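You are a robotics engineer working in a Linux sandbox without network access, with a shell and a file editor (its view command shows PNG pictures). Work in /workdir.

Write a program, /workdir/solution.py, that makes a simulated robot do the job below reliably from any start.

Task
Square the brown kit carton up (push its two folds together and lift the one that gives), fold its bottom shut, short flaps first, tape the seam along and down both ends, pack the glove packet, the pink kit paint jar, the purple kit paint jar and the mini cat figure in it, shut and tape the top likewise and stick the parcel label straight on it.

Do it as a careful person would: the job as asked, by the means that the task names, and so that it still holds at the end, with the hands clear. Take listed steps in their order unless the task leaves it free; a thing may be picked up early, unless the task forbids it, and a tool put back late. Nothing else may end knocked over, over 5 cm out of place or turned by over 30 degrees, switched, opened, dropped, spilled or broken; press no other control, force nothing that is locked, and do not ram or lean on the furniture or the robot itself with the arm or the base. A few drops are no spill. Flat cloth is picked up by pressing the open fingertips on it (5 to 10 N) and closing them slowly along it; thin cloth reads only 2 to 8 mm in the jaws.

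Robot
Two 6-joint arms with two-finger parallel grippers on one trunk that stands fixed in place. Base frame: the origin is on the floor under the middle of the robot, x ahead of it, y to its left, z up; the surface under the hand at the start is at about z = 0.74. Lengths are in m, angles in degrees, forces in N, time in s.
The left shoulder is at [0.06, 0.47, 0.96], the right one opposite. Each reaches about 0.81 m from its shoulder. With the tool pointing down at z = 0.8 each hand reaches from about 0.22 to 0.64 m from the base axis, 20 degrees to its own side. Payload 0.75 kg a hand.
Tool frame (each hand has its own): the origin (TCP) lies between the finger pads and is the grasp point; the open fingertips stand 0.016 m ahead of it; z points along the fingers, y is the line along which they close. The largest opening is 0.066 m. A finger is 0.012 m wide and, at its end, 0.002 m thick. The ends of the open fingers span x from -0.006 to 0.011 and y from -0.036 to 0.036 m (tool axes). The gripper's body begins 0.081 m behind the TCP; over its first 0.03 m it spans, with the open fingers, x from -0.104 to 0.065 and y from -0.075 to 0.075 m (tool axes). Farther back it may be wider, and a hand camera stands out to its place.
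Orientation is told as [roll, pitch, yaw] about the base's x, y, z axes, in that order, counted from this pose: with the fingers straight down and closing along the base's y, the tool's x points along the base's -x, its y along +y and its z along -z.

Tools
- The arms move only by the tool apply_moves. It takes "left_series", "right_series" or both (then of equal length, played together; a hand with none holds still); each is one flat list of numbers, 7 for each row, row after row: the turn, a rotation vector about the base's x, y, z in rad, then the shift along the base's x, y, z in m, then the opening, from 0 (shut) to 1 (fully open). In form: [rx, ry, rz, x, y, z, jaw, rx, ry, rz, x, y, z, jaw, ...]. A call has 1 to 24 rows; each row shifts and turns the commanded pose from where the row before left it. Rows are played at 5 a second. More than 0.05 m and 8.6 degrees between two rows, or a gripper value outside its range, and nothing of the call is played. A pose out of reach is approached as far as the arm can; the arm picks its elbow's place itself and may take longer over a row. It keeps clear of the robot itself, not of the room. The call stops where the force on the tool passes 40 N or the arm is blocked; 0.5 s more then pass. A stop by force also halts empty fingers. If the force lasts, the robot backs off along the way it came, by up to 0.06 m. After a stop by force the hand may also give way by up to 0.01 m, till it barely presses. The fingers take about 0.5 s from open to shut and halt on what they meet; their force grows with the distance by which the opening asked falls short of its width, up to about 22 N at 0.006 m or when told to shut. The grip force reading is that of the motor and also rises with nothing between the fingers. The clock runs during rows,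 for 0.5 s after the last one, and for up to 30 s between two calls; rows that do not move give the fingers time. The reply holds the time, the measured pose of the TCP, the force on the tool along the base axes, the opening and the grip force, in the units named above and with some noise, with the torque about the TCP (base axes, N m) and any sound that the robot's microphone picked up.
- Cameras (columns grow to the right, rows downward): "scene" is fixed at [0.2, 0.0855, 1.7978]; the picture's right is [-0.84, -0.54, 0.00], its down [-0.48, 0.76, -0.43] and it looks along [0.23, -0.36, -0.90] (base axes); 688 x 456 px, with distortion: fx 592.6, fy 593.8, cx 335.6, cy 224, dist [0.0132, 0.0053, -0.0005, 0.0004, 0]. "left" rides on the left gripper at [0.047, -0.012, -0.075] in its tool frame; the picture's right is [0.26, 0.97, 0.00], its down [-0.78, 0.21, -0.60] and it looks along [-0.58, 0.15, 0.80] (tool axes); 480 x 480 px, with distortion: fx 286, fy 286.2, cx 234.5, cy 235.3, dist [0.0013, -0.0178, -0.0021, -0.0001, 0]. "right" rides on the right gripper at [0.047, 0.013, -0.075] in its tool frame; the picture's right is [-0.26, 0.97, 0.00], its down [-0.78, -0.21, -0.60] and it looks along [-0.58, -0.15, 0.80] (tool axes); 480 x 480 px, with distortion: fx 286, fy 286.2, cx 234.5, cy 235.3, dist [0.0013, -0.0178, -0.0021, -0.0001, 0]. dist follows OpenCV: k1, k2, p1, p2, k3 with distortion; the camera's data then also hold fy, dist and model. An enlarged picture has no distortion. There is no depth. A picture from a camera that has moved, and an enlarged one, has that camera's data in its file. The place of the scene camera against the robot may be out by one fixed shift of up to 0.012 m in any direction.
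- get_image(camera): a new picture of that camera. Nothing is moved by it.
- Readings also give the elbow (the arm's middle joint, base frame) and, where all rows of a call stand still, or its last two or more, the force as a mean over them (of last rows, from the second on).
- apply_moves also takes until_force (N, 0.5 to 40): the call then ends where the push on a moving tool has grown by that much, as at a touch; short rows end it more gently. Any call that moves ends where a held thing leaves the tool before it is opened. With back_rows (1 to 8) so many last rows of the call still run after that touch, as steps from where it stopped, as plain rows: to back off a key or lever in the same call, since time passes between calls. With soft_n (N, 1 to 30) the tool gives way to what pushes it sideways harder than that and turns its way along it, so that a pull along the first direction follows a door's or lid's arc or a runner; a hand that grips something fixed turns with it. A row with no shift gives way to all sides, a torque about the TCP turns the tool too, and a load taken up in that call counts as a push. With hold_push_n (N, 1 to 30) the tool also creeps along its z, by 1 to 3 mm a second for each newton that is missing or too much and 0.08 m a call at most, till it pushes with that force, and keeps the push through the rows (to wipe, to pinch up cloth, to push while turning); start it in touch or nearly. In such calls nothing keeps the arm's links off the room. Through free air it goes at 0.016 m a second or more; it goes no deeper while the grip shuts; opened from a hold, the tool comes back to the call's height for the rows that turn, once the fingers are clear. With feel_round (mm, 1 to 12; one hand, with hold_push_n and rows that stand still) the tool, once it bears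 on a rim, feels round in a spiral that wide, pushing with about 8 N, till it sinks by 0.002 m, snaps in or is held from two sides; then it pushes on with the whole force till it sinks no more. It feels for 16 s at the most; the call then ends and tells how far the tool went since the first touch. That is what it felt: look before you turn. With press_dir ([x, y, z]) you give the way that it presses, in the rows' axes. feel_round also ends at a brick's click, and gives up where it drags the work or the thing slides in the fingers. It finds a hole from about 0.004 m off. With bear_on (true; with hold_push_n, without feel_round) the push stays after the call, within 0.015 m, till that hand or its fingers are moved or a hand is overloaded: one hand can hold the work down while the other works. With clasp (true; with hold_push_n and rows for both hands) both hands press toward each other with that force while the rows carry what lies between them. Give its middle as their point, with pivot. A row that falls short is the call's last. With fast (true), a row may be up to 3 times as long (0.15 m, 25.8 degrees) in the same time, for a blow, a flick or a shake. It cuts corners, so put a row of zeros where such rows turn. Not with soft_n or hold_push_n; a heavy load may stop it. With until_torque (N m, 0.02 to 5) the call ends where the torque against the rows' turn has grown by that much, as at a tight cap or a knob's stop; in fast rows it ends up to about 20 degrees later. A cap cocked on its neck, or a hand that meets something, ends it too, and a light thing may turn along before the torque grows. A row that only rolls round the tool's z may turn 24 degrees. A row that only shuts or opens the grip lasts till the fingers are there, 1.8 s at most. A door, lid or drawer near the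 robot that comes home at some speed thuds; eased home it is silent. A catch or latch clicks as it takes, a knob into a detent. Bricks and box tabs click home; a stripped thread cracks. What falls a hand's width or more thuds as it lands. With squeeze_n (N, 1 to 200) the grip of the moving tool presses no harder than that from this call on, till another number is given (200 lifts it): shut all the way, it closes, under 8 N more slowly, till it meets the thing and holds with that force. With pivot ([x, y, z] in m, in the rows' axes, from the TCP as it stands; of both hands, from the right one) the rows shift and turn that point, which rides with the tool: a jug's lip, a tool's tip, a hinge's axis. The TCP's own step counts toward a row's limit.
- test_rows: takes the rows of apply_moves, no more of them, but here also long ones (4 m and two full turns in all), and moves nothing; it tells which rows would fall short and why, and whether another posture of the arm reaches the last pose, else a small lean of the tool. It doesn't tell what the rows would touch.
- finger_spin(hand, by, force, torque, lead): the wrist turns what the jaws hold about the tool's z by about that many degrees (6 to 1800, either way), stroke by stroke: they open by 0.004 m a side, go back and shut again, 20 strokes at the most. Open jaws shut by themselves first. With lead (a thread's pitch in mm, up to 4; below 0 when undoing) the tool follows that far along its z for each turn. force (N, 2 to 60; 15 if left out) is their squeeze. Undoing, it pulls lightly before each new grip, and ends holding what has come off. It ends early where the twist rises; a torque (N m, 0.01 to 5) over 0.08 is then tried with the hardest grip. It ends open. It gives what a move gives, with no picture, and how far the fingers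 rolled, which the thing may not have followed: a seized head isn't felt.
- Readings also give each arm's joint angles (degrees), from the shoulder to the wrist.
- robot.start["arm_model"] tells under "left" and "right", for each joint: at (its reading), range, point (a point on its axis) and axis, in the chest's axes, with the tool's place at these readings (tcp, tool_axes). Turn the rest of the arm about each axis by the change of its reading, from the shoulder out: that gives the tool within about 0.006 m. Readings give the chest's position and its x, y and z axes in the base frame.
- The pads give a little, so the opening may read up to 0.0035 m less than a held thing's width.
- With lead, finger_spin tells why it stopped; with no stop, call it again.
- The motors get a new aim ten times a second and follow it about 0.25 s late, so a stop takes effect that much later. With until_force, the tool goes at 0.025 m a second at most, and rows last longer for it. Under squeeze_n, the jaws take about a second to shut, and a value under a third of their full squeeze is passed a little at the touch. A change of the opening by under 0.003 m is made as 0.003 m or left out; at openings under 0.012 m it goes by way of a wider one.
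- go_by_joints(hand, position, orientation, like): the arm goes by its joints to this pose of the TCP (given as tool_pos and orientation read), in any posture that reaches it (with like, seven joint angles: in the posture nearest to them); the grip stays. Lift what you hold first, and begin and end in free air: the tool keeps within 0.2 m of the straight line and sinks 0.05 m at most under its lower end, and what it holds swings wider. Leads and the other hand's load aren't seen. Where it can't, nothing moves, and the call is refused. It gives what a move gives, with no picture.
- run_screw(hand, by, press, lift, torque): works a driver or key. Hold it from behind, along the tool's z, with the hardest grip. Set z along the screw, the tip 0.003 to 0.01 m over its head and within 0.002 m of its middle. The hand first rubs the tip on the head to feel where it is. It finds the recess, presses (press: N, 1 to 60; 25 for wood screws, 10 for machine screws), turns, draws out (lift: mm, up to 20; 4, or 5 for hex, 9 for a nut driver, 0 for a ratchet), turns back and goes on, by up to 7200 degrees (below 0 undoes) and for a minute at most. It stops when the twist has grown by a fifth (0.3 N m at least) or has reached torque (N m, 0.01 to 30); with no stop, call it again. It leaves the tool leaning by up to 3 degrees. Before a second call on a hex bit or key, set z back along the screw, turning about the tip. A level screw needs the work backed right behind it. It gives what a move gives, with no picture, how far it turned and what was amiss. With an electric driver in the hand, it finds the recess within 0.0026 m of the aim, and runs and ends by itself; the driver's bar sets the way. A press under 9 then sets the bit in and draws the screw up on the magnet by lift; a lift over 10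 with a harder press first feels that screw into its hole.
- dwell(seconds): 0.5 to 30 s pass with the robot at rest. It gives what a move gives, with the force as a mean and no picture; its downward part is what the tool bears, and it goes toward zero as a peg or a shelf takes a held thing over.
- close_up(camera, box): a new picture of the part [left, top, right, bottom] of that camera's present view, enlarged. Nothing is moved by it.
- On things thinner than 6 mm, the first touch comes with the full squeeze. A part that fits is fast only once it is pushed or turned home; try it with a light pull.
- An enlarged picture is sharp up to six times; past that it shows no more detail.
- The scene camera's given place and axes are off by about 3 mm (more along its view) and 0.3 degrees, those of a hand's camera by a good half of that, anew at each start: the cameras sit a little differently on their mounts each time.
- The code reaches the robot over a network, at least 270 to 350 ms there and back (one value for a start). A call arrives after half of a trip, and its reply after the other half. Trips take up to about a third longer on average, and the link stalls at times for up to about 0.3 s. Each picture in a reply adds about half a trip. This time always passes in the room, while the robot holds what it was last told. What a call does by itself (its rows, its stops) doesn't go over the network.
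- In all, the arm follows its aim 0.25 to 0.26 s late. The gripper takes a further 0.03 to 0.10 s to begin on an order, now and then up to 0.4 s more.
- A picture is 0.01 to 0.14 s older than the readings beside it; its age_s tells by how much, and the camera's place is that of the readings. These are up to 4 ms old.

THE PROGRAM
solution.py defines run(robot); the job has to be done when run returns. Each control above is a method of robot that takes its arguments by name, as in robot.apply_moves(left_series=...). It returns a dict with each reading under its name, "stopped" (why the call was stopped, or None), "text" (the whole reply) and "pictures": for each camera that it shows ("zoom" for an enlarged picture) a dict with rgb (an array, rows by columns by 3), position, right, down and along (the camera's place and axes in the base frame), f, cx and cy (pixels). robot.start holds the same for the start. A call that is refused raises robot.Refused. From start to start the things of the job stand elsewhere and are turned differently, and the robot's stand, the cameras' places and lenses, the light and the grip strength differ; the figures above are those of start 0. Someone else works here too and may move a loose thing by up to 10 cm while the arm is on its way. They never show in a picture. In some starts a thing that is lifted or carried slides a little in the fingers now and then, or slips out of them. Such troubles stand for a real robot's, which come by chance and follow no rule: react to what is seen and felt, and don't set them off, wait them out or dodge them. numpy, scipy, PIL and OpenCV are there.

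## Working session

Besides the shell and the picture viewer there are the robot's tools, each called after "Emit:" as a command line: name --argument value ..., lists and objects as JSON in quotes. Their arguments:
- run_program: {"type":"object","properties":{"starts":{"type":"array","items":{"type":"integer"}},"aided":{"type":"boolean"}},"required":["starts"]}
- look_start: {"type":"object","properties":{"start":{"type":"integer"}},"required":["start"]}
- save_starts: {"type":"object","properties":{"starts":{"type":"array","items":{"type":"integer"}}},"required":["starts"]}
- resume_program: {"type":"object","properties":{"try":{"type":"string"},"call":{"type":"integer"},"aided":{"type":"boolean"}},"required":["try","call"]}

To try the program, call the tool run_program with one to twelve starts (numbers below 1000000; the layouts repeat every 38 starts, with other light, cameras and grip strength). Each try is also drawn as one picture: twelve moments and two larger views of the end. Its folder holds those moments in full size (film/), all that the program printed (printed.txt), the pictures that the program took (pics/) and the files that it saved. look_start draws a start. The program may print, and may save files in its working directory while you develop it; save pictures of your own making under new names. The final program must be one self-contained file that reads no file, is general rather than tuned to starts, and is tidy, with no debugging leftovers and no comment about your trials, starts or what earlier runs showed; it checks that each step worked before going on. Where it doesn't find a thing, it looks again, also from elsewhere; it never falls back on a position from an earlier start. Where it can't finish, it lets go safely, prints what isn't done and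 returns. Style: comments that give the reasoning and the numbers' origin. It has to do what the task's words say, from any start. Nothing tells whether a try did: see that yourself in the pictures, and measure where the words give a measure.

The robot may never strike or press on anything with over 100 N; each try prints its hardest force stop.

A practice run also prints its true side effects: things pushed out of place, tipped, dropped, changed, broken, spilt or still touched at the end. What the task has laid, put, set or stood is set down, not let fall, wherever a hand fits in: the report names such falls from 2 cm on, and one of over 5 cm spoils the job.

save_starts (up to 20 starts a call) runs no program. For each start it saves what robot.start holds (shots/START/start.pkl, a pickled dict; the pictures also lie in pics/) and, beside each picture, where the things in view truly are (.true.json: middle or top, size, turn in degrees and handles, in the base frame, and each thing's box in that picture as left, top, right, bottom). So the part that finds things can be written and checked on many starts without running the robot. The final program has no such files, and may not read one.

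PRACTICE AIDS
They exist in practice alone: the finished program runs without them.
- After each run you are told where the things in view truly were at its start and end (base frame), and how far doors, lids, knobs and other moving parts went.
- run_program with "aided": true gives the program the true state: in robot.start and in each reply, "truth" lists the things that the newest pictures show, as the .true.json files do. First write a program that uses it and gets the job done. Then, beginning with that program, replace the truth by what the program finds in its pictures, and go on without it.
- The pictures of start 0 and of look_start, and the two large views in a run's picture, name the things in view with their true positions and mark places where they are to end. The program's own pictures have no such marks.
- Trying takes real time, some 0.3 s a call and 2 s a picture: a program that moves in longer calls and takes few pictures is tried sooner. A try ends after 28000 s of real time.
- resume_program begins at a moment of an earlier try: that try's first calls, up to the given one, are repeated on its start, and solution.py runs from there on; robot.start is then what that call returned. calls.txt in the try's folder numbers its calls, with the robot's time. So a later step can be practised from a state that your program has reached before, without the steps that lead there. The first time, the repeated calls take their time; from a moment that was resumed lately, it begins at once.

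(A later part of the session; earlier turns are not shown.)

```bash
cd /workdir; cat src/e_eyes.py src/d_carton.py
```

```text
# ---------------------------------------------------------------- finding things

PACKET, PINK, PURPLE, CAT = 'glove packet', 'pink jar', 'purple jar', 'cat figure'
FEEDER, EMPTY, GUN, LEAFLET = 'label feeder', 'empty feeder', 'tape gun', 'leaflet'
SIZES = {PACKET: (0.09, 0.048, 0.026), PINK: (0.048, 0.048, 0.05), PURPLE: (0.048, 0.048, 0.05), CAT: (0.048, 0.031, 0.077),
         FEEDER: (0.12, 0.145, 0.077), EMPTY: (0.12, 0.145, 0.077), GUN: (0.31, 0.13, 0.06), LEAFLET: (0.1, 0.43, 0.29)}
# Where these boxes lie in their things' frames, if not at the origin. The leaflet leans back.
MIDDLES = {FEEDER: pose((0, 0.014, -0.0375)), EMPTY: pose((0, 0.014, -0.0375)), GUN: pose((-0.035, -0.009, 0)),
           LEAFLET: pose((0.087, 0, 0.125), rot(Y, 15))}
JAR = [(1, ring(0, 0.0158, 0.025)), (-0.8, ring(0.0162, 0.022, 0.025))]
# For each thing: the height of its frame, the turns to try, and its pattern, measured in close-ups.
# The feeder's frame is that of the label, which juts out toward -y. The gun's is its roll's,
# and the leaflet's is in the middle of its foot.
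LOOKS = {
    PINK: (0.025, [0], [('pink', *patch) for patch in JAR]),
    PURPLE: (0.025, [0], [('purple', *patch) for patch in JAR]),
    PACKET: (0.013, range(0, 360, 10), [('blue', 0.8, border(-0.045, 0.045, 0, 0.024, 0.013, -0.004, 0.002)),
                                        ('blue', -0.6, border(-0.045, 0.045, -0.024, 0, 0.013, -0.004, 0.002)),
                                        ('light', 0.5, border(-0.045, 0.045, -0.024, 0, 0.013, -0.004, 0.002)),
                                        ('light', -0.5, border(-0.045, 0.045, -0.024, 0, 0.013, 0.004, 0.002))]),
    FEEDER: (0.075, range(0, 360, 6), [('light', 1, border(-0.038, 0.038, -0.057, 0.057, 0, -0.005, 0.0025)),
                                       ('light', -0.7, border(-0.038, 0.038, -0.057, 0.057, 0, 0.005, 0.0025)),
                                       ('light', -0.3, rectangle(-0.055, 0.055, 0.06, 0.08, 0, 0.005))]),
    EMPTY: (0.075, np.arange(-42, 43, 6), [('dark', weight, border(-0.06, 0.06, -0.0325, 0.0855, z, width))
                                           for weight, z, width in ((0.7, 0, -0.006), (0.3, -0.075, -0.006), (-0.5, 0, 0.006))]),
    GUN: (0.029, range(0, 360, 5), [('red', 0.4, ring(0.026, 0.037, 0.025, 0.003)), ('orange', 0.3, ring(0.039, 0.05, 0.025, 0.003)),
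                                    ('red', 0.4, rectangle(-0.185, -0.07, -0.034, -0.015, 0)),
                                    ('red', -0.2, rectangle(-0.185, -0.07, -0.054, -0.036, 0)),
                                    ('red', -0.2, rectangle(-0.185, -0.07, -0.013, 0.005, 0))]),
    LEAFLET: (0, range(-20, 21, 2), [('white', 1, rectangle(0.002, 0.014, -0.21, 0.21, 0.003, 0.006)),
                                     ('white', -1, rectangle(-0.014, -0.002, -0.21, 0.21, 0, 0.006))])}
# A gun that has fallen may stand on its roller, on its roll, or lie upside down: how it is then turned, and
# the height of its frame. Points inside its handle, its roll and its loose tape show from any side.
RING = np.array([[cos(a), sin(a), 0] for a in range(0, 360, 12)])
GUN_RESTS = [(rot(Y, -6.4) @ rot(X, 90), 0.059), (rot(Y, -19) @ rot(X, -90), 0.05), (rot(X, 180), 0.027)]
GUN_CORE = [('red', weight, np.vstack([(x, -0.0235, 0) + radius * RING[::3, ::-1] for x in np.linspace(-0.18, -0.07, 20)]))
            for weight, radius in ((0.5, 0.009), (-0.4, 0.025))] + [
    ('orange', 0.3, 0.046 * RING),
    ('orange', 0.3, np.vstack([np.linspace((0.07, -0.003, z), (0.11, -0.055, z), 20) for z in (-0.015, 0, 0.015)]))]
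# The cat is as grey as the table and shows only by its shape, here in mm: head, body, muzzle,
# ears, arms and legs.
CAT_PARTS = np.array([[(0, 1.5, 17), (18, 14.7, 14.5)], [(0, 0.5, -9), (13.5, 12.5, 14)], [(0, -11.5, 14), (6, 5, 4)]]
                     + [[(sign * x, 0.5, z), half] for sign in (-1, 1) for x, z, half in (
                         (11.5, 34, (5, 3, 7)), (16.5, -10.5, (6, 5, 10)), (8, -27.5, (5, 8, 10.5)))]) / 1000
CAT_RESTS = [np.eye(3), rot(X, -90)]  # on its feet or on its back; on its face it looks much the same
# The scores from which a match is believed, about midway between true and false ones.
SURE = {PINK: 0.5, PURPLE: 0.5, PACKET: 0.33, FEEDER: 0.4, EMPTY: 0.33, GUN: 0.33, CAT: 0.35, LEAFLET: 0.2}
# Each hand looks from these places (x, y, height) at these spots on the table, with its wrist
# rolled by so much. They differ in all the joints, so that each joint's error shows, and
# between them they see each spot from about three sides.
SURVEY = {'left': [((0.20, 0.20, 1.14), (0.36, 0.35), 60), ((0.44, 0.45, 1.13), (0.44, 0.25), -60),
                   ((0.32, 0.45, 1.14), (0.36, 0.25), -60), ((0.27, 0.27, 1.10), (0.42, 0.28), 0),
                   ((0.36, 0.27, 1.09), (0.54, 0.14), 60), ((0.45, 0.17, 1.04), (0.47, -0.12), 60),
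                   ((0.42, 0.07, 1.08), (0.52, -0.12), 120), ((0.30, 0.03, 1.02), (0.42, -0.22), -120),
                   ((0.26, 0.12, 1.08), (0.42, -0.04), 0)],
          'right': [((0.30, -0.52, 1.09), (0.47, -0.60), 0), ((0.44, -0.46, 1.06), (0.46, -0.62), 120),
                    ((0.47, -0.42, 1.05), (0.45, -0.20), 60), ((0.42, -0.14, 1.07), (0.52, 0.0), -120),
                    ((0.29, -0.12, 1.05), (0.45, -0.25), 120), ((0.27, -0.33, 1.10), (0.44, -0.22), 0)]}


def box_points(size):
    x, y, z = np.asarray(size) / 2
    return solid((-z, -x, x, -y, y), (z, -x, x, -y, y), 0.012)


def standing(x, y, z, yaw):
    return pose((x, y, z), rot(Z, yaw))


def toppled(frame):
    return bool(frame[2, 2] < 0.5)


class Eyes(Body):
    def __init__(self, robot):
        super().__init__(robot)
        self.box = None
        self.places = {}  # the frames of the loose things on the table
        self.confirmed = self.front = self.left_edge = None
        self.overhead = View(robot.start['pictures']['scene'])
        self.overhead_fix = np.eye(4)
        self.mounts = {side: inv(arm.read_pose) @ camera_pose(robot.start['pictures'][side])
                       for side, arm in self.arms.items()}
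        self.mount_fix = dict.fromkeys(HANDS, np.eye(4))
        self.homes = {side: self.choose_home(side) for side in HANDS}

    def choose_home(self, side):
        """Where the scene camera looks over an arm, that arm waits turned outward. If the camera is so
        low that the elbow still hides the carton, the right arm also stretches out."""
        work = np.array(list(product(np.arange(0.26, 0.6, 0.05), np.arange(-0.28, 0.06, 0.05), (TABLE, 0.98))))
        sight = np.linspace(work, self.overhead.T[:3, 3], 50)

        def hidden(T):
            gaps = np.minimum(cKDTree(at(T, hand_points(side, OPENING))).query(sight)[0],
                              cKDTree(link_points(side, ik(side, T))).query(sight)[0] - LINK_RADIUS)
            return np.clip(0.025 - gaps.min(0), 0, 0.04).mean()

        turns = (0, 25, 50, 75, 100) if side == 'left' else (0, -25, -50, -75)
        home = min((turned(HOME[side], Z, turn, SHOULDER[side]) for turn in turns), key=hidden)
        stretched = turned(shifted(HOME[side], 0.26 * X), Z, -85, SHOULDER[side]) if side == 'right' else home
        return stretched if hidden(stretched) < hidden(home) - 0.004 else home

    def things(self, without=()):
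        return [(frame @ MIDDLES.get(name, np.eye(4)), SIZES[name]) for name, frame in self.places.items() if name not in without]

    def around(self, without=()):
        """The things on the table and the carton as boxes, less the named things and flaps."""
        return self.things(without) + (self.box.parts(without) if self.box else [])

    def aim_camera(self, side, eye, target, roll):
        """The tool's pose for a look at the target, which is kept above the fingers in the picture."""
        along = unit(np.subtract(target, eye))
        outward = unit((np.asarray(eye) - SHOULDER[side]) * vec(1, 1, 0))
        right = unit(np.cross(rot(along, roll) @ (outward + Z), along))
        axes = rot(right, -16) @ np.column_stack([right, np.cross(along, right), along])
        return pose(eye, axes) @ inv(self.mounts[side])

    def view(self, picture, side=None):
        """A picture with its camera's corrected pose, and with the robot masked out."""
        view = View(picture)
        if side:
            q = ik(side, view.given @ inv(self.mounts[side]))
            view.side, view.q = side, self.arms[side].q if q is None else q
        self.place_camera(view)
        for arm in self.arms.values():
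            if arm.side == side:
                for finger in finger_points(arm.width):
                    view.hide(at(arm.true_pose(view.q), finger), 8)
            else:
                view.hide_balls(at(arm.tcp, hand_points(arm.side, arm.width)[::3]), 0.016)
                view.hide_balls(np.vstack([link_points(arm.side, arm.q + arm.zero), SHOULDER[arm.side] - 0.06 * Z]), 0.055)
        view.balance()
        return view

    def place_camera(self, view):
        side = view.side
        view.T = (self.arms[side].true_pose(view.q) @ self.mounts[side] @ self.mount_fix[side] if side
                  else self.overhead_fix @ view.given)

    def look(self, camera):
        return self.view(self.call('get_image', camera=camera)['pictures'][camera], camera if camera in HANDS else None)

    def look_down(self, middle, radius):
        """An enlarged part of the scene camera's picture."""
        half = self.overhead.K[0, 0] * radius / norm(middle - self.overhead.T[:3, 3]) * vec(1.3, 1)
        last = np.subtract(self.overhead.free.shape[::-1], 1)
        corners = np.clip(np.clip(self.overhead.pixels(middle), 0, last) + [-half, half], 0, last)
        return self.view(self.call('close_up', camera='scene', box=corners.astype(int).ravel().tolist())['pictures']['zoom'])

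    def go_home(self, *sides):
        for side in sides:
            if norm(self.arms[side].goal - self.homes[side]) > 0.001:
                self.travel(side, self.homes[side], self.around())
            if self.arms[side].lost:
                self.jump(side, self.arms[side].aim)

    def look_round(self, side, stations):
        """Views from those of these stations that the hand has room for."""
        views = []
        self.go_home(OTHER[side])
        for eye, target, roll in stations:
            T = self.aim_camera(side, eye, (*target, TABLE), roll)
            if self.rate(side, [[T]], self.around(), OPENING)[0] > 0.012:
                self.travel(side, T, self.around(), OPENING)
                views.append(self.look(side))
        return views

    def look_everywhere(self):
        views = [self.look('scene'), self.look_down(vec(0.45, -0.23, TABLE), 0.25), self.look_down(vec(0.45, 0.17, 0.77), 0.22)]
        views += [view for side in HANDS for view in self.look_round(side, SURVEY[side])]
        self.go_home(*HANDS)
        return views

    def find_edges(self, views):
        """The table's front and left edges: where the plan of it gets darker along its whole length."""
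        light, points = plan(views, 'light', TABLE), grid(TABLE)
        xs, ys = points[:, 0, 0], points[0, :, 1]
        rise = np.median((np.roll(light, -1, 0) - np.roll(light, 1, 0))[:, (ys > -0.7) & (ys < 0.3)], 1)
        fall = np.median((np.roll(light, 1, 1) - np.roll(light, -1, 1))[(xs > 0.35) & (xs < 0.7)], 0)
        self.front = xs[np.argmax(rise * (xs > 0.16) * (xs < 0.33))]
        fall[-1] = 0.05  # where no edge shows, the table goes on beyond the plan
        self.left_edge = ys[np.argmax(fall * (ys > 0.3))]

    def match(self, name, views, near=vec(0.45, 0, 0), radius=1.0, decoys=(), fallen=(False,)):
        """The score and the frame of a thing's best match within that distance from a point;
        fallen tells whether it is sought as it should stand, toppled, or both."""
        points = grid(TABLE + 0.03)
        away = lambda point: np.linalg.norm((points - point)[..., :2], axis=-1)
        x, y = points[..., 0], points[..., 1]
        allowed = (away(near) < radius) & (x > self.front + 0.02) & (y < self.left_edge - 0.015)
        allowed &= x > 0.58 if name == LEAFLET else x < 0.7
        for decoy in decoys:
            allowed &= away(decoy) > 0.03
        if name == CAT:
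            return self.match_cat(views, near, radius, allowed, [CAT_RESTS[rest] for rest in fallen])
        height, yaws, pattern = LOOKS[name]
        if name == EMPTY:  # it looks alike from all four sides
            yaws = yaws + heading(self.places[name][:3, 0])
        matches, looks = [], [(np.eye(3), height, pattern)] + [(*rest, GUN_CORE) for rest in GUN_RESTS if name == GUN and any(fallen)]
        for R, height, pattern in looks:
            pattern = [(colour, weight, points @ R.T) for colour, weight, points in pattern]
            score = lambda T: likeness(views, pattern, T)[0]
            frame = refine(score, search(views, pattern, TABLE + height, yaws, allowed), 3 * (len(yaws) > 1))
            matches.append((score(frame), frame @ pose(R=R)))
        return max(matches, key=lambda match: match[0])

    def match_cat(self, views, near, radius, allowed, rests):
        """Drawing the cat is slow, so it is only tried where something grey stands up from the table."""
        def vacant(points):
            return np.min([(np.abs(at(inv(T), points)) - np.divide(size, 2))[..., :2].max(-1) for T, size in self.around([CAT])], 0) > 0.008

        points, matches = grid(TABLE + 0.03), [(0, pose(near))]
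        allowed = allowed & vacant(points)
        for R in rests:
            parts = np.stack([CAT_PARTS[:, 0] @ R.T, np.abs(CAT_PARTS[:, 1] @ R.T)], 1)
            half = np.abs(R[2]) @ SIZES[CAT] / 2
            relief = (np.prod([plan(views, 'relief', TABLE + k * half) for k in (0.8, 1.17, 1.55)], 0) ** (1 / 3) + 1e-6) * allowed
            peaks = np.argwhere((relief == ndimage.maximum_filter(relief, 9)) & allowed)
            spots = [(points[i, j], relief[i, j] / relief.max()) for i, j in peaks] if radius > 0.03 else [(near, 1)]
            for spot, share in sorted(spots, key=lambda spot: -spot[1])[:4]:
                score, frame = match_figure(views, parts, vec(*spot[:2], TABLE + half), range(0, 360, 15), 0.032 if toppled(R) else 0.02)
                matches.append((score * (1 + share) * (1 + vacant(frame[:3, 3])) / 4, frame @ pose(R=R)))
        return max(matches, key=lambda match: match[0])

    def survey(self):
        """Finds everything, and with it the errors of the arms and cameras."""
        for side in HANDS + HANDS:  # one hand may be in the other's way at first
            if norm(self.arms[side].goal[:3, 3] - self.homes[side][:3, 3]) > 0.001:
                self.jump(side, ik(side, self.homes[side]))
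        self.go_home(*HANDS)
        for _ in range(3):
            views = self.look_everywhere()
            # Only the scene camera is well placed as yet, so its wide picture counts four times.
            flat = search(views[:1] * 3 + views, FLAT, TABLE, range(-150, -29, 5), grid(0)[..., 0] < 0.66)
            if self.calibrate(views[1:], flat):
                break
        else:
            raise Trouble('the flat carton is not to be seen')
        self.place_camera(views[0])
        self.find_edges(views)
        for name in (LEAFLET, FEEDER, GUN, PINK, PURPLE, PACKET, CAT):
            score, self.places[name] = self.match(name, views)
            if score < SURE[name]:
                self.find_again(name)

    def look_closer(self, name, near):
        """Matches a thing in views from round that point. The other hand helps where the nearer one lacks room."""
        views = [self.look_down(near, 0.15)]
        for side in sorted(HANDS, key=lambda side: norm(near - SHOULDER[side])):
            back = unit((SHOULDER[side] - near) * vec(1, 1, 0))
            far = max(0.07, norm(near - SHOULDER[side]) - 0.58)
            for out, aside in ((far, 45), (far + 0.09, 45), (far + 0.16, 20)):
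                if len(views) < 4 and out < 0.33:
                    views += self.look_round(side, [((*(near + out * rot(Z, turn) @ back)[:2], 1.05), near[:2], turn) for turn in (-aside, aside)])
        self.go_home(*HANDS)
        return self.match(name, views, near, 0.14 + 0.06 * (name == GUN), fallen=(False, True))

    def find_again(self, name):
        """Looks for a thing from several sides near its last place, and then all over the table."""
        self.go_home(*HANDS)
        matches, views = [self.look_closer(name, self.places[name][:3, 3])], []
        while matches[-1][0] < SURE[name] and len(matches) < 4:
            views = views or self.look_everywhere()
            guess = self.match(name, views, decoys=[frame[:3, 3] for _, frame in matches], fallen=(False, True))[1]
            matches.append(self.look_closer(name, guess[:3, 3]))
        score, self.places[name] = max(matches, key=lambda match: match[0] * (1.3 if match is matches[0] else 1))
        if score < 0.5 * SURE[name]:
            raise Trouble(f'the {name} is not to be seen')

    def check_place(self, side, name):
        """Looks at a thing from the hand just over it, or else from the scene camera. Gives the move
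        from its supposed place to its true one, or None if the way to it has to be planned anew."""
        old = self.places[name]
        view = self.look(side) if side else self.look_down(old[:3, 3], 0.17)
        # Someone may have moved it by 10 cm. One picture doesn't do to find the cat that far off.
        score, frame = max((self.match(name, [view], old[:3, 3], radius, fallen=[toppled(old)])
                            for radius in (0.02, 0.11)[:2 - (name == CAT)]), key=lambda match: match[0])
        if score >= SURE[name]:
            self.places[name] = slid(old, (*(frame - old)[:2, 3], wrap(heading(frame[:3, 0]) - heading(old[:3, 0]), 180)))
        elif old is not self.confirmed:
            self.find_again(name)
            if norm((self.places[name] - old)[:2, 3]) < 0.01:  # it is there, but shows badly from above
                self.confirmed = self.places[name]
            return None
        return self.places[name] @ inv(old) if norm((self.places[name] - old)[:2, 3]) < 0.025 else None

    def calibrate(self, views, first):
        """Fits the errors of the arms and cameras, so that all views agree on the flat carton's
        edges. The spreads are those that the robot's description gives, in degrees and mm."""
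        arm_spread = [0.7, 0.4, 0.4, 2.5, 1.5, 2.5] + [3] * 3 + [0.15] * 3 + [1.5] * 3 + [0.2] * 3
        spread = vec(30, 30, 10, *[8] * 3, *[0.3] * 3, *arm_spread * 2)
        edges, self.box = flat_edges(), Tube(first)

        def adopt(p):
            self.box.frame = slid(first, p[:3] * (0.001, 0.001, 1))
            self.overhead_fix = nudge(p[3:9], self.overhead.given[:3, 3])
            for (side, arm), (zero, base, mount) in zip(self.arms.items(), p[9:].reshape(2, 3, 6)):
                arm.zero, arm.base, self.mount_fix[side] = zero, nudge(base, SHOULDER[side]), nudge(mount)
            for view in views:
                self.place_camera(view)

        def misses(p):
            adopt(p)
            points = at(self.box.frame, edges[:, 0])
            return [((view.pixels(points[found]) - pixels[found]) * normals[found]).sum(1)
                    for view, (found, pixels, normals) in zip(views, steps)]

        def costs(p):
            # Edges that were mistaken for others weigh little; neighbours share their errors.
            miss, scale = np.concatenate(misses(p)), reach / 5
            return np.r_[np.sign(miss) * scale * np.sqrt(np.log1p((miss / scale) ** 2)) / 2, p / spread]

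        p = np.zeros(len(spread))
        images = [tint(view, 'brown') * np.exp(np.minimum(view.colours[..., 0], 0)) for view in views]
        for reach in (40, 25, 12, 5, 3):
            adopt(p)
            steps = [find_steps(view, image, at(self.box.frame, edges), reach, 0.15) for view, image in zip(views, images)]
            p = least_squares(costs, p, x_scale=spread, max_nfev=6).x
        good = [(view.side, (np.abs(miss) < 1).sum()) for view, miss in zip(views, misses(p))]
        return all(sum(count for other, count in good if other == side) > 100 for side in HANDS)


# ---------------------------------------------------------------- the carton
# Sizes between the creases, which lie on the inner faces of the board.

LENGTH, WIDTH, HEIGHT, FLAP, BOARD = 0.22, 0.15, 0.102, 0.076, 0.0035
SIDES = {'near': (X, LENGTH, WIDTH), 'far': (-X, LENGTH, WIDTH), 'left': (-Y, WIDTH, LENGTH), 'right': (Y, WIDTH, LENGTH)}

# The rim's height when the carton stands on its unfolded top flaps, and on its shut bottom.
UPSIDE_DOWN, UPRIGHT = TABLE + 0.177, TABLE + HEIGHT + BOARD

# The flat carton's frame lies on the table in the middle of the fold that gives way last, with x
# toward the other fold and y toward the top flaps. Its outline was fitted to close-ups.
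FLAT_LENGTH, FLAT_HALF, FLAT_TOP = LENGTH + WIDTH, 0.1265, 0.0122
FLAT = [('brown', 0.5, rectangle(0.02, FLAT_LENGTH - 0.02, -0.105, 0.105, 0.01, 0.02)),
        ('brown', 0.5, border(0.002, FLAT_LENGTH - 0.002, -0.125, 0.125, 0.01, -0.012, 0.006)),
        ('brown', -0.6, border(0.002, FLAT_LENGTH - 0.002, -0.125, 0.125, 0.01, 0.012, 0.006))]


def flat_edges():
    """The edges of the four uppermost flaps; those on the short wall slope up to the slot."""
    edges = []
    for sign in (-1, 1):
        for x0, x1, half, z0, z1 in ((0.0033, WIDTH - 0.0033, 0.123, 0.007, FLAT_TOP),
                                     (WIDTH + 0.0033, FLAT_LENGTH - 0.0033, FLAT_HALF, FLAT_TOP, FLAT_TOP)):
            corners = [vec(x, sign * y, z) for x, y, z in ((x1, 0.057, z1), (x1, half, z1), (x0, half, z0), (x0, 0.057, z0))]
            corners = corners[::sign]
            edges += zip(corners, corners[1:])
    return edge_points(edges)


class Tube:
    """The carton as it lies in the flat one's frame, with its short walls raised by an angle."""

    names = 'under', 'upper', 'lifted', 'following'

    def __init__(self, frame, angle=2.0):
        self.frame, self.angle = frame, angle

    def on_wall(self, angle, radius, along):
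        """A point on the outside of the short wall that is lifted."""
        return at(self.frame, vec(LENGTH, along, BOARD) + rot(Y, -angle) @ vec(radius, 0, -BOARD))

    def as_box(self):
        """The same carton with its bottom flaps, which point toward -y, taken as the upper ones."""
        middle = vec(LENGTH / 2, FLAP - FLAT_HALF, BOARD) + rot(Y, -self.angle)[:, 0] * WIDTH / 2
        return Box(self.frame @ pose(middle, np.column_stack([-X, -Z, -Y])), 90 - self.angle)

    def parts(self, without=()):
        """The walls, each with its flaps, as boxes."""
        raised, foot = rot(Y, -self.angle), BOARD * Z
        walls = ((foot, np.eye(3), LENGTH, -1), (foot + WIDTH * raised[:, 0], np.eye(3), LENGTH, 1),
                 (foot + LENGTH * X, raised, WIDTH, -1), (foot, raised, WIDTH, 1))
        return [(self.frame @ pose(start + R @ vec(span / 2, 0, out * BOARD / 2), R), (span, 2 * FLAT_HALF, BOARD))
                for name, (start, R, span, out) in zip(self.names, walls) if name not in without]


class Box:
    """The carton as it stands. Its frame lies in the middle between the creases of the long
    upper flaps; x runs along the seam, from the far end to the near one, and z is up."""

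    def __init__(self, frame, skew=0.0):
        self.frame, self.skew = frame, skew  # skew: by how much the short walls are turned off square
        self.flaps = dict.fromkeys(SIDES, 0.0)  # 0 is upright, 90 is shut

    def hinge(self, name, angle):
        """A flap's frame: x along its crease, y out of its outer face, z to its free edge."""
        out, span, _ = SIDES[name]
        slanted = rot(Z, -self.skew) @ out
        # The short flaps are creased one board lower, so that the long ones lie on them.
        middle, out = (out * span / 2 - Z * BOARD, slanted) if span == LENGTH else (slanted * span / 2, out)
        along = np.cross(out, Z)
        return self.frame @ pose(middle, rot(along, angle) @ np.column_stack([along, out, Z]))

    def on_flap(self, name, angle, radius, along=0.0, off=0.0):
        return at(self.hinge(name, angle), (along, BOARD + off, radius))

    def parts(self, without=()):
        """The walls and flaps as boxes, for the check of room."""
        boxes = []
        for name, (_, _, breadth) in SIDES.items():
            crease = self.hinge(name, 0)
            height = (crease[2, 3] if self.frame[2, 2] > 0.9 else UPSIDE_DOWN) - TABLE
            boxes.append((crease @ pose((0, BOARD / 2, -height / 2)), (breadth, BOARD, height)))
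            if name not in without:
                middle = pose((0, BOARD / 2, FLAP / 2))
                boxes.append((self.hinge(name, self.flaps[name]) @ middle, (breadth - 2 * BOARD, BOARD, FLAP)))
        return boxes
```

```bash
cd /workdir; cat src/f_sight.py src/k_job.py
```

```text
# ---------------------------------------------------------------- seeing the carton
# The carton's model is fitted to the scene camera's picture: coarsely by the brown area that
# it covers, and finely by the steps in colour along those of its edges that are in sight.

CORNERS = np.array(list(product((-0.5, 0.5), repeat=3)))
# Points along the twelve edges of a box, in shares of its size.
RIMS = np.array([[np.roll((share, *ends), axis) for share in np.linspace(-0.5, 0.5, 13)]
                 for axis in range(3) for ends in product((-0.5, 0.5), repeat=2)])


def varied(box, p):
    """The carton slid by p[:3], and with p[3:] added to its angles."""
    if isinstance(box, Tube):  # the upper wall, which shows best, stays where it is
        angle = float(np.clip(box.angle + p[3], 2, 135))
        return Tube(slid(box.frame, p) @ pose(X * WIDTH * (cos(box.angle) - cos(angle))), angle)
    other = Box(slid(box.frame, p), box.skew + p[3])
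    for name, more in zip(SIDES, p[4:]):
        # An upright short flap may be seen edge on, and must not be fitted to other edges.
        limits = (-90, 90) if name in LONG else (-12, 12) if abs(box.flaps[name]) < 15 else (-90, 110)
        other.flaps[name] = float(np.clip(box.flaps[name] + more, *limits))
    return other


class Sight:
    """A picture made ready for that. plain marks where nothing but the carton can be brown."""

    def __init__(self, view, plain):
        self.view = view
        brown = tint(view, 'brown')
        # Glare on the tape, the print and what is packed leave holes in the brown; deep shade tells nothing.
        whole = ndimage.binary_fill_holes(ndimage.binary_closing(brown * plain > 0.4, iterations=4))
        cover = (brown - 0.5) * view.free
        cover *= np.where(cover > 0, 0.25 + 0.75 * plain, (1 - 0.8 * whole) * np.clip((view.light + 1.4) / 0.7, 0, 1))
        self.cover = cv2.resize(cover, None, fx=0.25, fy=0.25, interpolation=cv2.INTER_AREA)
        self.whole = self.cover[self.cover > 0.2].sum() + 100
        slopes = np.gradient(cv2.GaussianBlur(view.colours * vec(1, 1.5, 1.5), (0, 0), 0.7), axis=(0, 1))
        step = np.square(slopes).sum((0, -1)) * np.exp(np.minimum(view.light, 0))  # the dark is grainier
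        self.steps = np.float32((step / (step + 0.04 ** 2) - 0.25) * cv2.erode(view.free, np.ones((7, 7))))

    def area(self, box):
        mask = np.zeros(self.cover.shape, np.uint8)
        floor = [(box.frame @ pose(-HEIGHT * Z), (LENGTH, WIDTH, 0))] if abs(box.frame[2, 3] - UPRIGHT) < 0.02 else []
        for T, size in box.parts() + floor:
            hull = cv2.convexHull(np.round(4 * self.view.pixels(at(T, CORNERS * size)) - 6).astype(np.int32))
            cv2.fillConvexPoly(mask, hull, 1, shift=4)
        return (self.cover * mask).sum() / self.whole

    def lines(self, parts):
        """The pieces of the boards' edges that no board hides, as pairs of pixels."""
        points = np.vstack([at(T, RIMS[np.repeat(size, 4) > 0.01] * size) for T, size in parts])
        seen = np.ones(points.shape[:2], bool)
        for T, size in parts:
            start, way = (points - T[:3, 3]) @ T[:3, :3], (self.view.T[:3, 3] - points) @ T[:3, :3] + 1e-9
            half = (np.asarray(size) / 2 - 0.0003) * np.sign(way)
            seen &= np.maximum(((-half - start) / way).max(-1), 0) > ((half - start) / way).min(-1)
        change = np.diff(np.pad(seen, ((0, 0), (1, 1))).astype(int))
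        pixels = self.view.pixels(points)
        return np.stack([pixels[change[:, :-1] > 0], pixels[change[:, 1:] < 0]], 1)

    def edges(self, parts):
        # The lines are drawn, so that edges that fall together count only once.
        mask = cv2.polylines(np.zeros(self.steps.shape, np.uint8), list(np.round(16 * self.lines(parts)).astype(np.int32)), False, 255, 2, cv2.LINE_AA, 4)
        return cv2.multiply(self.steps, mask, dtype=cv2.CV_32F).sum() / 255 / self.view.scale / 3

    def score(self, box):
        return 2 * self.area(box) + self.edges(box.parts())

    def believes(self, box):
        """On a pale table true fits show 0.6 for the edges, or 0.9 with open flaps; false ones 0.3 less.
        The label and glare may leave little that is brown, which clear edges make up for."""
        plain = isinstance(box, Tube) or min(box.flaps[name] for name in LONG) > 75
        area, edges = self.area(box), self.edges(box.parts()) - (0.38 if plain else 0.62)
        return area > 0.2 and edges > 0 or area > 0 and edges > 0.35

    def fit(self, guesses, swings):
        """The best carton near any of these guesses; swings gives the angles to try for some flaps.
        A short flap that is folded hardly shows against the inside, and is left as it is."""
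        free = [1] * 4 + [name in swings or abs(angle) < 15 or name in LONG and angle < 85 for name, angle in getattr(guesses[0], 'flaps', {}).items()]
        steps, spread = vec(0.003, 0.003, 1.5, 2, 4, 4, 4, 4)[:len(free)][np.flatnonzero(free)], np.eye(len(free))[np.flatnonzero(free)]
        best = lambda boxes: max(boxes, key=self.score)
        slide = lambda box, p: varied(box, np.r_[p, np.zeros(len(free) - 3)])
        guesses = guesses + [slide(box, climb(lambda p: self.area(slide(box, p)), (0.024, 0.024, 8), 4)) for box in guesses]
        guesses = [best(slide(box, (x, y, 0)) for x, y in product(np.arange(-0.018, 0.019, 0.006), repeat=2)) for box in guesses]
        box = best([slide(box, climb(lambda p: self.score(slide(box, p)), (0.004, 0.004, 3), 2)) for box in guesses])
        for scale in (1, 0.4):
            if isinstance(box, Tube):
                box = best(varied(box, (0, 0, 0, more)) for more in range(-30, 31, 2))
            elif max(box.flaps[name] for name in LONG) < 30:  # a short flap that was missed still stands
                for name in SHORT.values():
                    missed = varied(box, [0] * 4 + [(other == name) * -box.flaps[name] for other in SIDES])
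                    box = missed if self.score(missed) > self.score(box) + 0.15 else box
            for name, angles in swings.items():
                box = best(varied(box, [0] * 4 + [(other == name) * (angle - box.flaps[name]) for other in SIDES]) for angle in angles)
            box = varied(box, climb(lambda p: self.score(varied(box, p @ spread)), steps * scale, 3) @ spread)
        return box


class Watcher(Eyes):
    def sight(self, view):
        plain = copy(view)
        x, y, _ = view.on_level(np.dstack(np.meshgrid(*map(np.arange, view.free.shape[::-1]))), TABLE).transpose(2, 0, 1)
        plain.free = np.float32((x > self.front + 0.008) & (y < self.left_edge))
        for T, size in self.things():
            plain.hide(at(T, CORNERS * size), 3)
        return Sight(view, plain.free)

    def find_box(self, **swings):
        """Finds the carton near its supposed place; it looks wider if that fails, and again if it
        has moved far. swings gives the angles at which the flaps that were just folded may stand."""
        self.go_home(*HANDS)
        wider, tube = 0, isinstance(self.box, Tube)
        for _ in range(5):
            middle = at(self.box.frame, (0.15, 0, 0.03) if tube else 0 * X)
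            view = self.look_down(middle, (0.27 if tube else 0.22) + 0.1 * wider)
            sight, guesses = self.sight(view), [self.box]
            if tube:
                yaws = heading(self.box.frame[:3, 0]) + np.arange(-75, 76, 5)
                flat = search([view], FLAT, TABLE, yaws, np.linalg.norm(grid(TABLE) - self.box.frame[:3, 3], axis=-1) < 0.35)
                guesses = [Tube(self.box.frame, angle) for angle in (88, 45, 2)] + [Tube(flat)]
            if wider:
                guesses += [varied(guesses[0], (0, 0, turn, 0, 0, 0, 0, 0)) for turn in (-50, -25, 25, 50)]
            box = sight.fit(guesses, swings)
            if not sight.believes(box):
                wider += 1
                continue
            old, self.box, self.overview = self.box, box, view
            if not wider and norm((box.frame - old.frame)[:3, 3]) < 0.06:
                return
            wider = 0
        raise Trouble('the carton is not to be seen as it should stand')
# ---------------------------------------------------------------- the job
# The gun reaches both ends and the seam only with the carton near one place and heading. It is
# turned over where both hands meet its long walls head on, and packed where the left hand
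# comes down into it upright.

TAPING = (0.36, -0.115, 125)
CLASP = 0.078  # how far below the shut bottom the hands hold the carton: level with its weight
LABEL_LENGTH, LABEL_SPOT = 0.114, vec(0, -0.032, BOARD)  # beside the seam, as the leaflet shows

# The label as it is held over its spot: it hangs by 35 degrees, but for the third that follows the fingers.
LABEL = LOOKS[FEEDER][2][:2]
HANGING = pose(LABEL_SPOT + vec(-0.0125, 0, 0.074), rot(Y, -35) @ rot(Z, 90))
BENT_LABEL = [(colour, weight, points + np.outer(0.21 * np.minimum(points[:, 1] + 0.019, 0), Z)) for colour, weight, points in LABEL]


class Job(Opener):
    label_hold, label_fix = None, np.eye(4)

    def short_shut(self, *names, spare=0):
        """The long flaps jam on short ones that rest at 86 degrees or less."""
        return min(self.box.flaps[name] for name in names) > 88 + spare

    def begin_bottom(self):
        if isinstance(self.box, Tube):
            self.stand_up(self.work_place(UPSIDE_DOWN)[1])
        else:
            self.pinch('right', 'left')
        if self.box.flaps['near'] < 30:
            # Pushed next to the wall that is held, the first flap squares the carton instead of shearing it.
            self.box.frame = self.box.frame @ pose(-X * sin(self.box.skew) * WIDTH / 2)
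            self.box.skew = 0
            # The held flap is bent outward, or the short one would jam on it as the carton gives.
            self.move({'right': self.box.hinge('left', -8) @ inv(self.box.hinge('left', self.box.flaps['left'])) @ self.right.goal})
            self.box.flaps['left'] = -8
            self.fold('left', 'near', [0, 15, 30, 45, 60, 75, 90, 100], 0.063, (15, 5), -0.055 * Y)
        self.fold_short('left', 'near', 162, -0.03 * Y)
        self.let_go('right')
        self.box.flaps['left'] = 0

    def shut_bottom(self):
        def far():
            self.pinch('left', 'right', leans=(-24, -12, -34))
            self.fold_short('right', 'far', 157)
            self.let_go('left')

        # The first flap comes back up by 10 degrees when the second one is pressed in.
        self.insist(self.begin_bottom, lambda: isinstance(self.box, Box) and self.short_shut('near', spare=8), 'a short bottom flap does not stay shut')
        self.insist(far, lambda: self.short_shut('far'), 'a short bottom flap does not stay shut')

    def station(self, z):
        """The place for taping, as near the middle as the things on the table let the carton turn."""
        x, ring = max(TAPING[0], self.front + 0.09), 0.142 * RING
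        places = [standing(x - nearer, TAPING[1] - aside, z, TAPING[2]) for aside in (0, 0.015, 0.03, 0.05) for nearer in (0, 0.015)]
        return max(places, key=lambda K: min(gap(ring + (*K[:2, 3], TABLE + 0.03), self.things()), 0.01))

    def tape_end(self, station, within):
        def step():
            self.place_box(station, within=within)
            self.take_gun()
            self.tape()
            laid.append(True)
            self.return_gun()

        laid = []
        self.insist(step, lambda: laid and self.seam_taped(), 'the tape does not hold', 4)
        if self.gun_home is not None:  # it has slipped on its way back, and may not be needed again
            with suppress(Trouble):
                self.move_gun(self.gun_home)

    def seal(self):
        """The gun only works up the end that is far from the left arm. So the carton is turned
        round after one strip, and a second one laps over the first."""
        station = self.station(self.box.frame[2, 3])
        self.insist(lambda: (self.place_box(station), self.fold_long()), lambda: min(self.box.flaps[name] for name in LONG) > 37,
                    'the long flaps do not fold', **dict.fromkeys(LONG, range(-70, 80, 4)))
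        self.tape_end(station, 0.04)  # it is hard to slide exactly while its flaps stand ajar
        self.box.frame = self.box.frame @ pose(R=rot(Z, 180))
        self.tape_end(station, 0.02)

    def clasp(self, side, frame, pitch, off):
        """The open tool with its fingertips on a long wall; frame lies between the two hands."""
        out = SIDES[side][0]
        return frame @ fingers(out * (WIDTH / 2 + BOARD + off), -out * cos(pitch) - Z * sin(pitch), X if side == 'left' else -X)

    def flip_stations(self, frame):
        """The frames between the hands as the carton goes over, each with the fingers' pitch. They
        always point down by 12 degrees at the table, to keep the hands off it, and never by more."""
        start = frame @ pose(-CLASP * Z)
        (x, y), yaw = frame[:2, 3], heading(frame[:3, 0])
        middle = standing(x + 0.02, y, 0.92, yaw)
        end = standing(x + 0.01, y, UPRIGHT - HEIGHT + CLASP + 0.008, yaw) @ pose(R=rot(Y, 180))
        rolls = [(middle @ pose(R=rot(Y, roll)), 12 * cos(roll)) for roll in range(0, 181, 15)]
        return [(start, 12), (shifted(start, 0.02 * Z), 12)] + rolls + [(end, -12)]

    def approach(self, side, frame):
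        return [self.clasp(side, frame @ pose((rise - CLASP) * Z), 12, 0.02) for rise in (0.07, 0)]

    def flip_room(self, frame):
        stations = self.flip_stations(frame)
        paths = {side: self.approach(side, frame) + [self.clasp(side, *station, 0) for station in stations[3::3]]
                 + [self.clasp(side, *stations[-1], 0.03)] for side in HANDS}
        return min(self.rate(side, [path], self.things(), 0.06)[0] for side, path in paths.items())

    def swivel(self):
        def step():
            places = [standing(x, y, UPSIDE_DOWN, yaw) for yaw in (178, 190) for x in (0.38, 0.36, 0.34) for y in (-0.12, -0.14)]
            if max(map(self.flip_room, places)) < 0.008:
                self.park_gun()
            self.slide_box(max(places, key=lambda K: min(self.flip_room(K), 0.015)))

        self.insist(step, lambda: abs(wrap(heading(self.box.frame[:3, 0]) - 184)) < 16 and self.flip_room(self.box.frame) > 0.004,
                    'there is no room to turn the carton over', 5)

    def flip(self):
        stations = self.flip_stations(self.box.frame)
        for side in HANDS:
            self.travel(side, self.approach(side, self.box.frame)[0], self.around(), 0.06)
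        self.move({side: self.approach(side, self.box.frame)[1] for side in HANDS})
        self.settle(*HANDS)
        self.move({side: self.clasp(side, *stations[0], -0.009) for side in HANDS}, speed=0.04)
        self.move({side: [self.clasp(side, *station, -0.009) for station in stations[1:]] for side in HANDS}, speed=0.08, turn=25)
        self.lower(HANDS, 2.5, 0.02)
        self.move({side: self.clasp(side, shifted(stations[-1][0], -0.006 * Z), -12, 0.03) for side in HANDS}, speed=0.04)
        self.box = Box(standing(*stations[-1][0][:2, 3], UPRIGHT, heading(self.box.frame[:3, 0])))
        self.find_box()

    def fill(self):
        self.insist(self.splay, lambda: max(self.box.flaps[name] for name in LONG) < -35, 'the long flaps do not hang outward',
                    **dict.fromkeys(LONG, range(-72, 5, 4)))
        taping = self.station(UPRIGHT)
        self.place_box(taping, self.work_place(UPRIGHT)[1])
        self.pack()
        self.place_box(taping)

    def shut_top(self):
        def step():
            self.pinch('left', 'left')
            for name in ('far', 'near'):
                if not self.short_shut(name):
                    self.fold_short('right', name, 152)
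            self.let_go('left')

        self.insist(step, lambda: self.short_shut('far', 'near'), 'a short top flap does not stay shut')

    def on_label(self, frame, tilt, sign, aside, hanging):
        """The left tool on the free end of a label that runs along the frame's y. A hanging label
        follows the pads, so the fingers are then turned aside within their plane."""
        T = frame @ fingers(0 * X, Y * cos(tilt) - Z * sin(tilt), sign * Z)
        return turned(T, sign * T[:3, 1] if hanging else Z, aside, frame[:3, 3])

    def take_label(self):
        """Peels the label off by the end that juts out, and holds it over the carton."""
        def path(*way):
            T = self.on_label(self.places[FEEDER] @ pose((0, 0.016 - LABEL_LENGTH / 2, 0)), *way, False)
            peeled = shifted(T, 0.06 * (Z - self.places[FEEDER][:3, 1]))
            return [shifted(peeled, 0.08 * Z), peeled, shifted(T, -0.045 * T[:3, 2]), T]

        def can_lay(way):  # also if the label should turn in the fingers
            self.label_hold = way[1:]
            return all(self.can_lay(pose(R=rot(Z, turn))) for turn in (-5, 5, 0))

        for attempt in range(5):
            groups = [list(filter(can_lay, product((20, 30), (1, -1), [aside]))) for aside in (0, -20, 20, -40, 40, -60)]
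            if not attempt and max(self.rate('left', [path(*way) for way in group], self.around([FEEDER]), 0.025)[0] for group in groups) < 0.004:
                self.place_box(self.station(UPRIGHT), within=0.012)
                continue
            way = self.prefer('left', path, groups, self.around([FEEDER]), 0.025)
            self.travel('left', path(*way)[2], self.around(), 0.025)
            if self.check_place(None, FEEDER) is None:
                continue
            lifted, peeled, before, grip = path(*way)
            self.move({'left': before})
            self.settle('left')
            self.descend('left', grip, 0.04)
            self.grip('left', 0, rest=3, squeeze_n=200)
            self.move({'left': peeled}, speed=0.04)
            self.move({'left': lifted})
            self.label_hold = way[1:]
            self.left.load = at(inv(self.laying(32, 20, up=0.04)) @ self.box.frame @ HANGING, rectangle(-0.04, 0.04, -0.06, 0.06, 0, 0.012))
            self.travel('left', self.laying(32, 20, up=0.04), self.around())
            feeder = self.places[FEEDER][:3, 3]
            if self.match(FEEDER, [self.look_down(feeder, 0.13)], feeder, 0.02)[0] < SURE[FEEDER]:
                self.places[EMPTY] = self.places.pop(FEEDER)
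                return
            self.left.load = np.zeros((0, 3))
        raise Trouble('the label does not come off its feeder')

    def laying(self, angle, tilt, radius=0.096, up=0.0, back=0.0):
        """The left tool with the label rising at that angle from where its far end belongs."""
        tip = LABEL_SPOT + vec(radius * cos(angle) + back - LABEL_LENGTH / 2, 0, radius * sin(angle) + 0.003 + up)
        return self.on_label(self.box.frame @ self.label_fix @ standing(*tip, 90), tilt, *self.label_hold, True)

    def can_lay(self, fix):
        """Adopts this correction of the hand's poses over the carton, and tells whether they are reached."""
        self.label_fix = fix
        poses = [self.laying(32, 20, up=0.04), self.laying(1, 26), self.laying(1, 26, up=0.03, back=0.09)]
        return self.rate('left', [poses], self.things())[0] > 0.002

    def find_label(self, view, pattern, near):
        score = lambda T: likeness([view], pattern, T)[0]
        offsets = product(*[np.arange(-0.018, 0.019, 0.006)] * 2, range(-20, 21, 4))
        guesses = sorted((slid(near, p) for p in offsets), key=score)[-3:]
        label = max((refine(score, guess, 3) for guess in guesses), key=score)
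        return score(label), label

    def aim_label(self):
        """The label may have turned in the fingers, and the carton may have been moved."""
        for _ in range(3):
            self.settle('left')
            view, frame, fix = self.look_down(self.box.frame[:3, 3], 0.22), self.box.frame, self.label_fix
            score, label = self.find_label(view, BENT_LABEL, frame @ HANGING)
            sight = self.sight(view)
            box = sight.fit([self.box], {})
            if sight.believes(box) and sight.score(box) > sight.score(self.box) + 0.3:
                self.box = box
            if score > 0.35:  # its place along the carton hardly matters, and depends on how it hangs
                miss = inv(HANGING) @ inv(frame) @ label
                label = frame @ HANGING @ pose(miss[:3, 3] * X, miss[:3, :3])
                wanted = HANGING @ inv(label) @ frame @ fix
                any(self.can_lay(between(fix, wanted, share)) for share in (1, 0.6, 0.3, 0))
            T = self.laying(32, 20, up=0.04)
            if norm((T - self.left.goal)[:3, 3]) < 0.003 and norm(turn_between(T, self.left.goal)) < 0.025:
                return
            self.travel('left', T, self.around())

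    def stick_label(self):
        """The label hangs by 35 degrees, so its far end touches first and it is laid down about that.
        The right hand holds it while the left one draws its finger from the glue, and presses it on."""
        def dab(lean, aside, turn, x, rise):
            return self.box.frame @ fingers(LABEL_SPOT + vec(x, 0, rise), -(Z + Y * tan(lean) - X * tan(aside)), rot(Z, turn) @ X)

        self.aim_label()
        self.settle('left')
        self.left.load = np.zeros((0, 3))
        self.move({'left': [self.laying(*step) for step in ((32, 20, 0.094), (20, 22, 0.095), (10, 24), (1, 26))]}, speed=0.035)
        way = self.best('right', lambda *way: [dab(*way, -0.02, 0.04), dab(*way, -0.02, 0.015)],
                        product((10, 25, 35), (0, 15, 30), range(0, 360, 45)), self.around(LONG))
        self.travel('right', dab(*way, -0.02, 0.03), self.around(), 0)
        self.settle('right')
        self.move({'right': dab(*way, -0.02, -0.008)}, speed=0.04)
        self.grip('left', 0.012, rest=2)
        self.move({'left': [self.laying(1, 26, up=0.007, back=back) for back in (0.012, 0.03)]}, speed=0.02)
        self.move({'left': self.laying(1, 26, up=0.03, back=0.09)})
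        presses = [(x, rise) for x in (0.015, 0.045, -0.045) for rise in (0.015, -0.008, 0.015)]
        self.move({'right': [dab(*way, *spot) for spot in [(-0.02, 0.015)] + presses + [(-0.045, 0.05)]]}, speed=0.04)
        self.find_box()
        self.check_label()

    def check_label(self):
        spot = self.box.frame @ standing(*LABEL_SPOT, 90)
        score, label = self.find_label(self.overview, LABEL, spot)
        if score < 0.25 or abs(wrap(heading(label[:3, 0]) - heading(spot[:3, 0]))) > 6:
            raise Trouble('the label is not seen to lie straight on the carton')

    def give_up(self):
        """Sets down what the hands hold and takes them out of the way, as far as that can be done."""
        def set_down():
            for side, arm in self.arms.items():
                if len(arm.load) and (side == 'left' or self.gun_home is None):
                    self.lower([side], 2, 0.25)
                    self.release(side, OPENING)

        for step in (set_down, self.withdraw, self.put_back, lambda: self.go_home(*HANDS)):
            with suppress(Exception):
                step()


def run(robot):
    job = Job(robot)
    stages = [('finding the things', [job.survey]),
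              ('squaring the carton up', [job.make_room, job.square_up]),
              ('folding its bottom shut', [job.shut_bottom]),
              ('taping the bottom', [job.seal]),
              ('packing the four things', [job.swivel, job.flip, job.fill]),
              ('shutting and taping the top', [job.shut_top, job.seal]),
              ('sticking the label on straight', [job.take_label, job.stick_label]),
              ('putting back what was moved aside', [job.put_back])]
    for done, (_, steps) in enumerate(stages):
        try:
            for step in steps:
                step()
        except Exception as trouble:  # whatever the cause, the hands have to let go
            job.give_up()
            print(f"Stopped: {trouble}. Not done: {', '.join(name for name, _ in stages[done:])}.")
            return
    print('The carton is packed, taped and labelled.')
```

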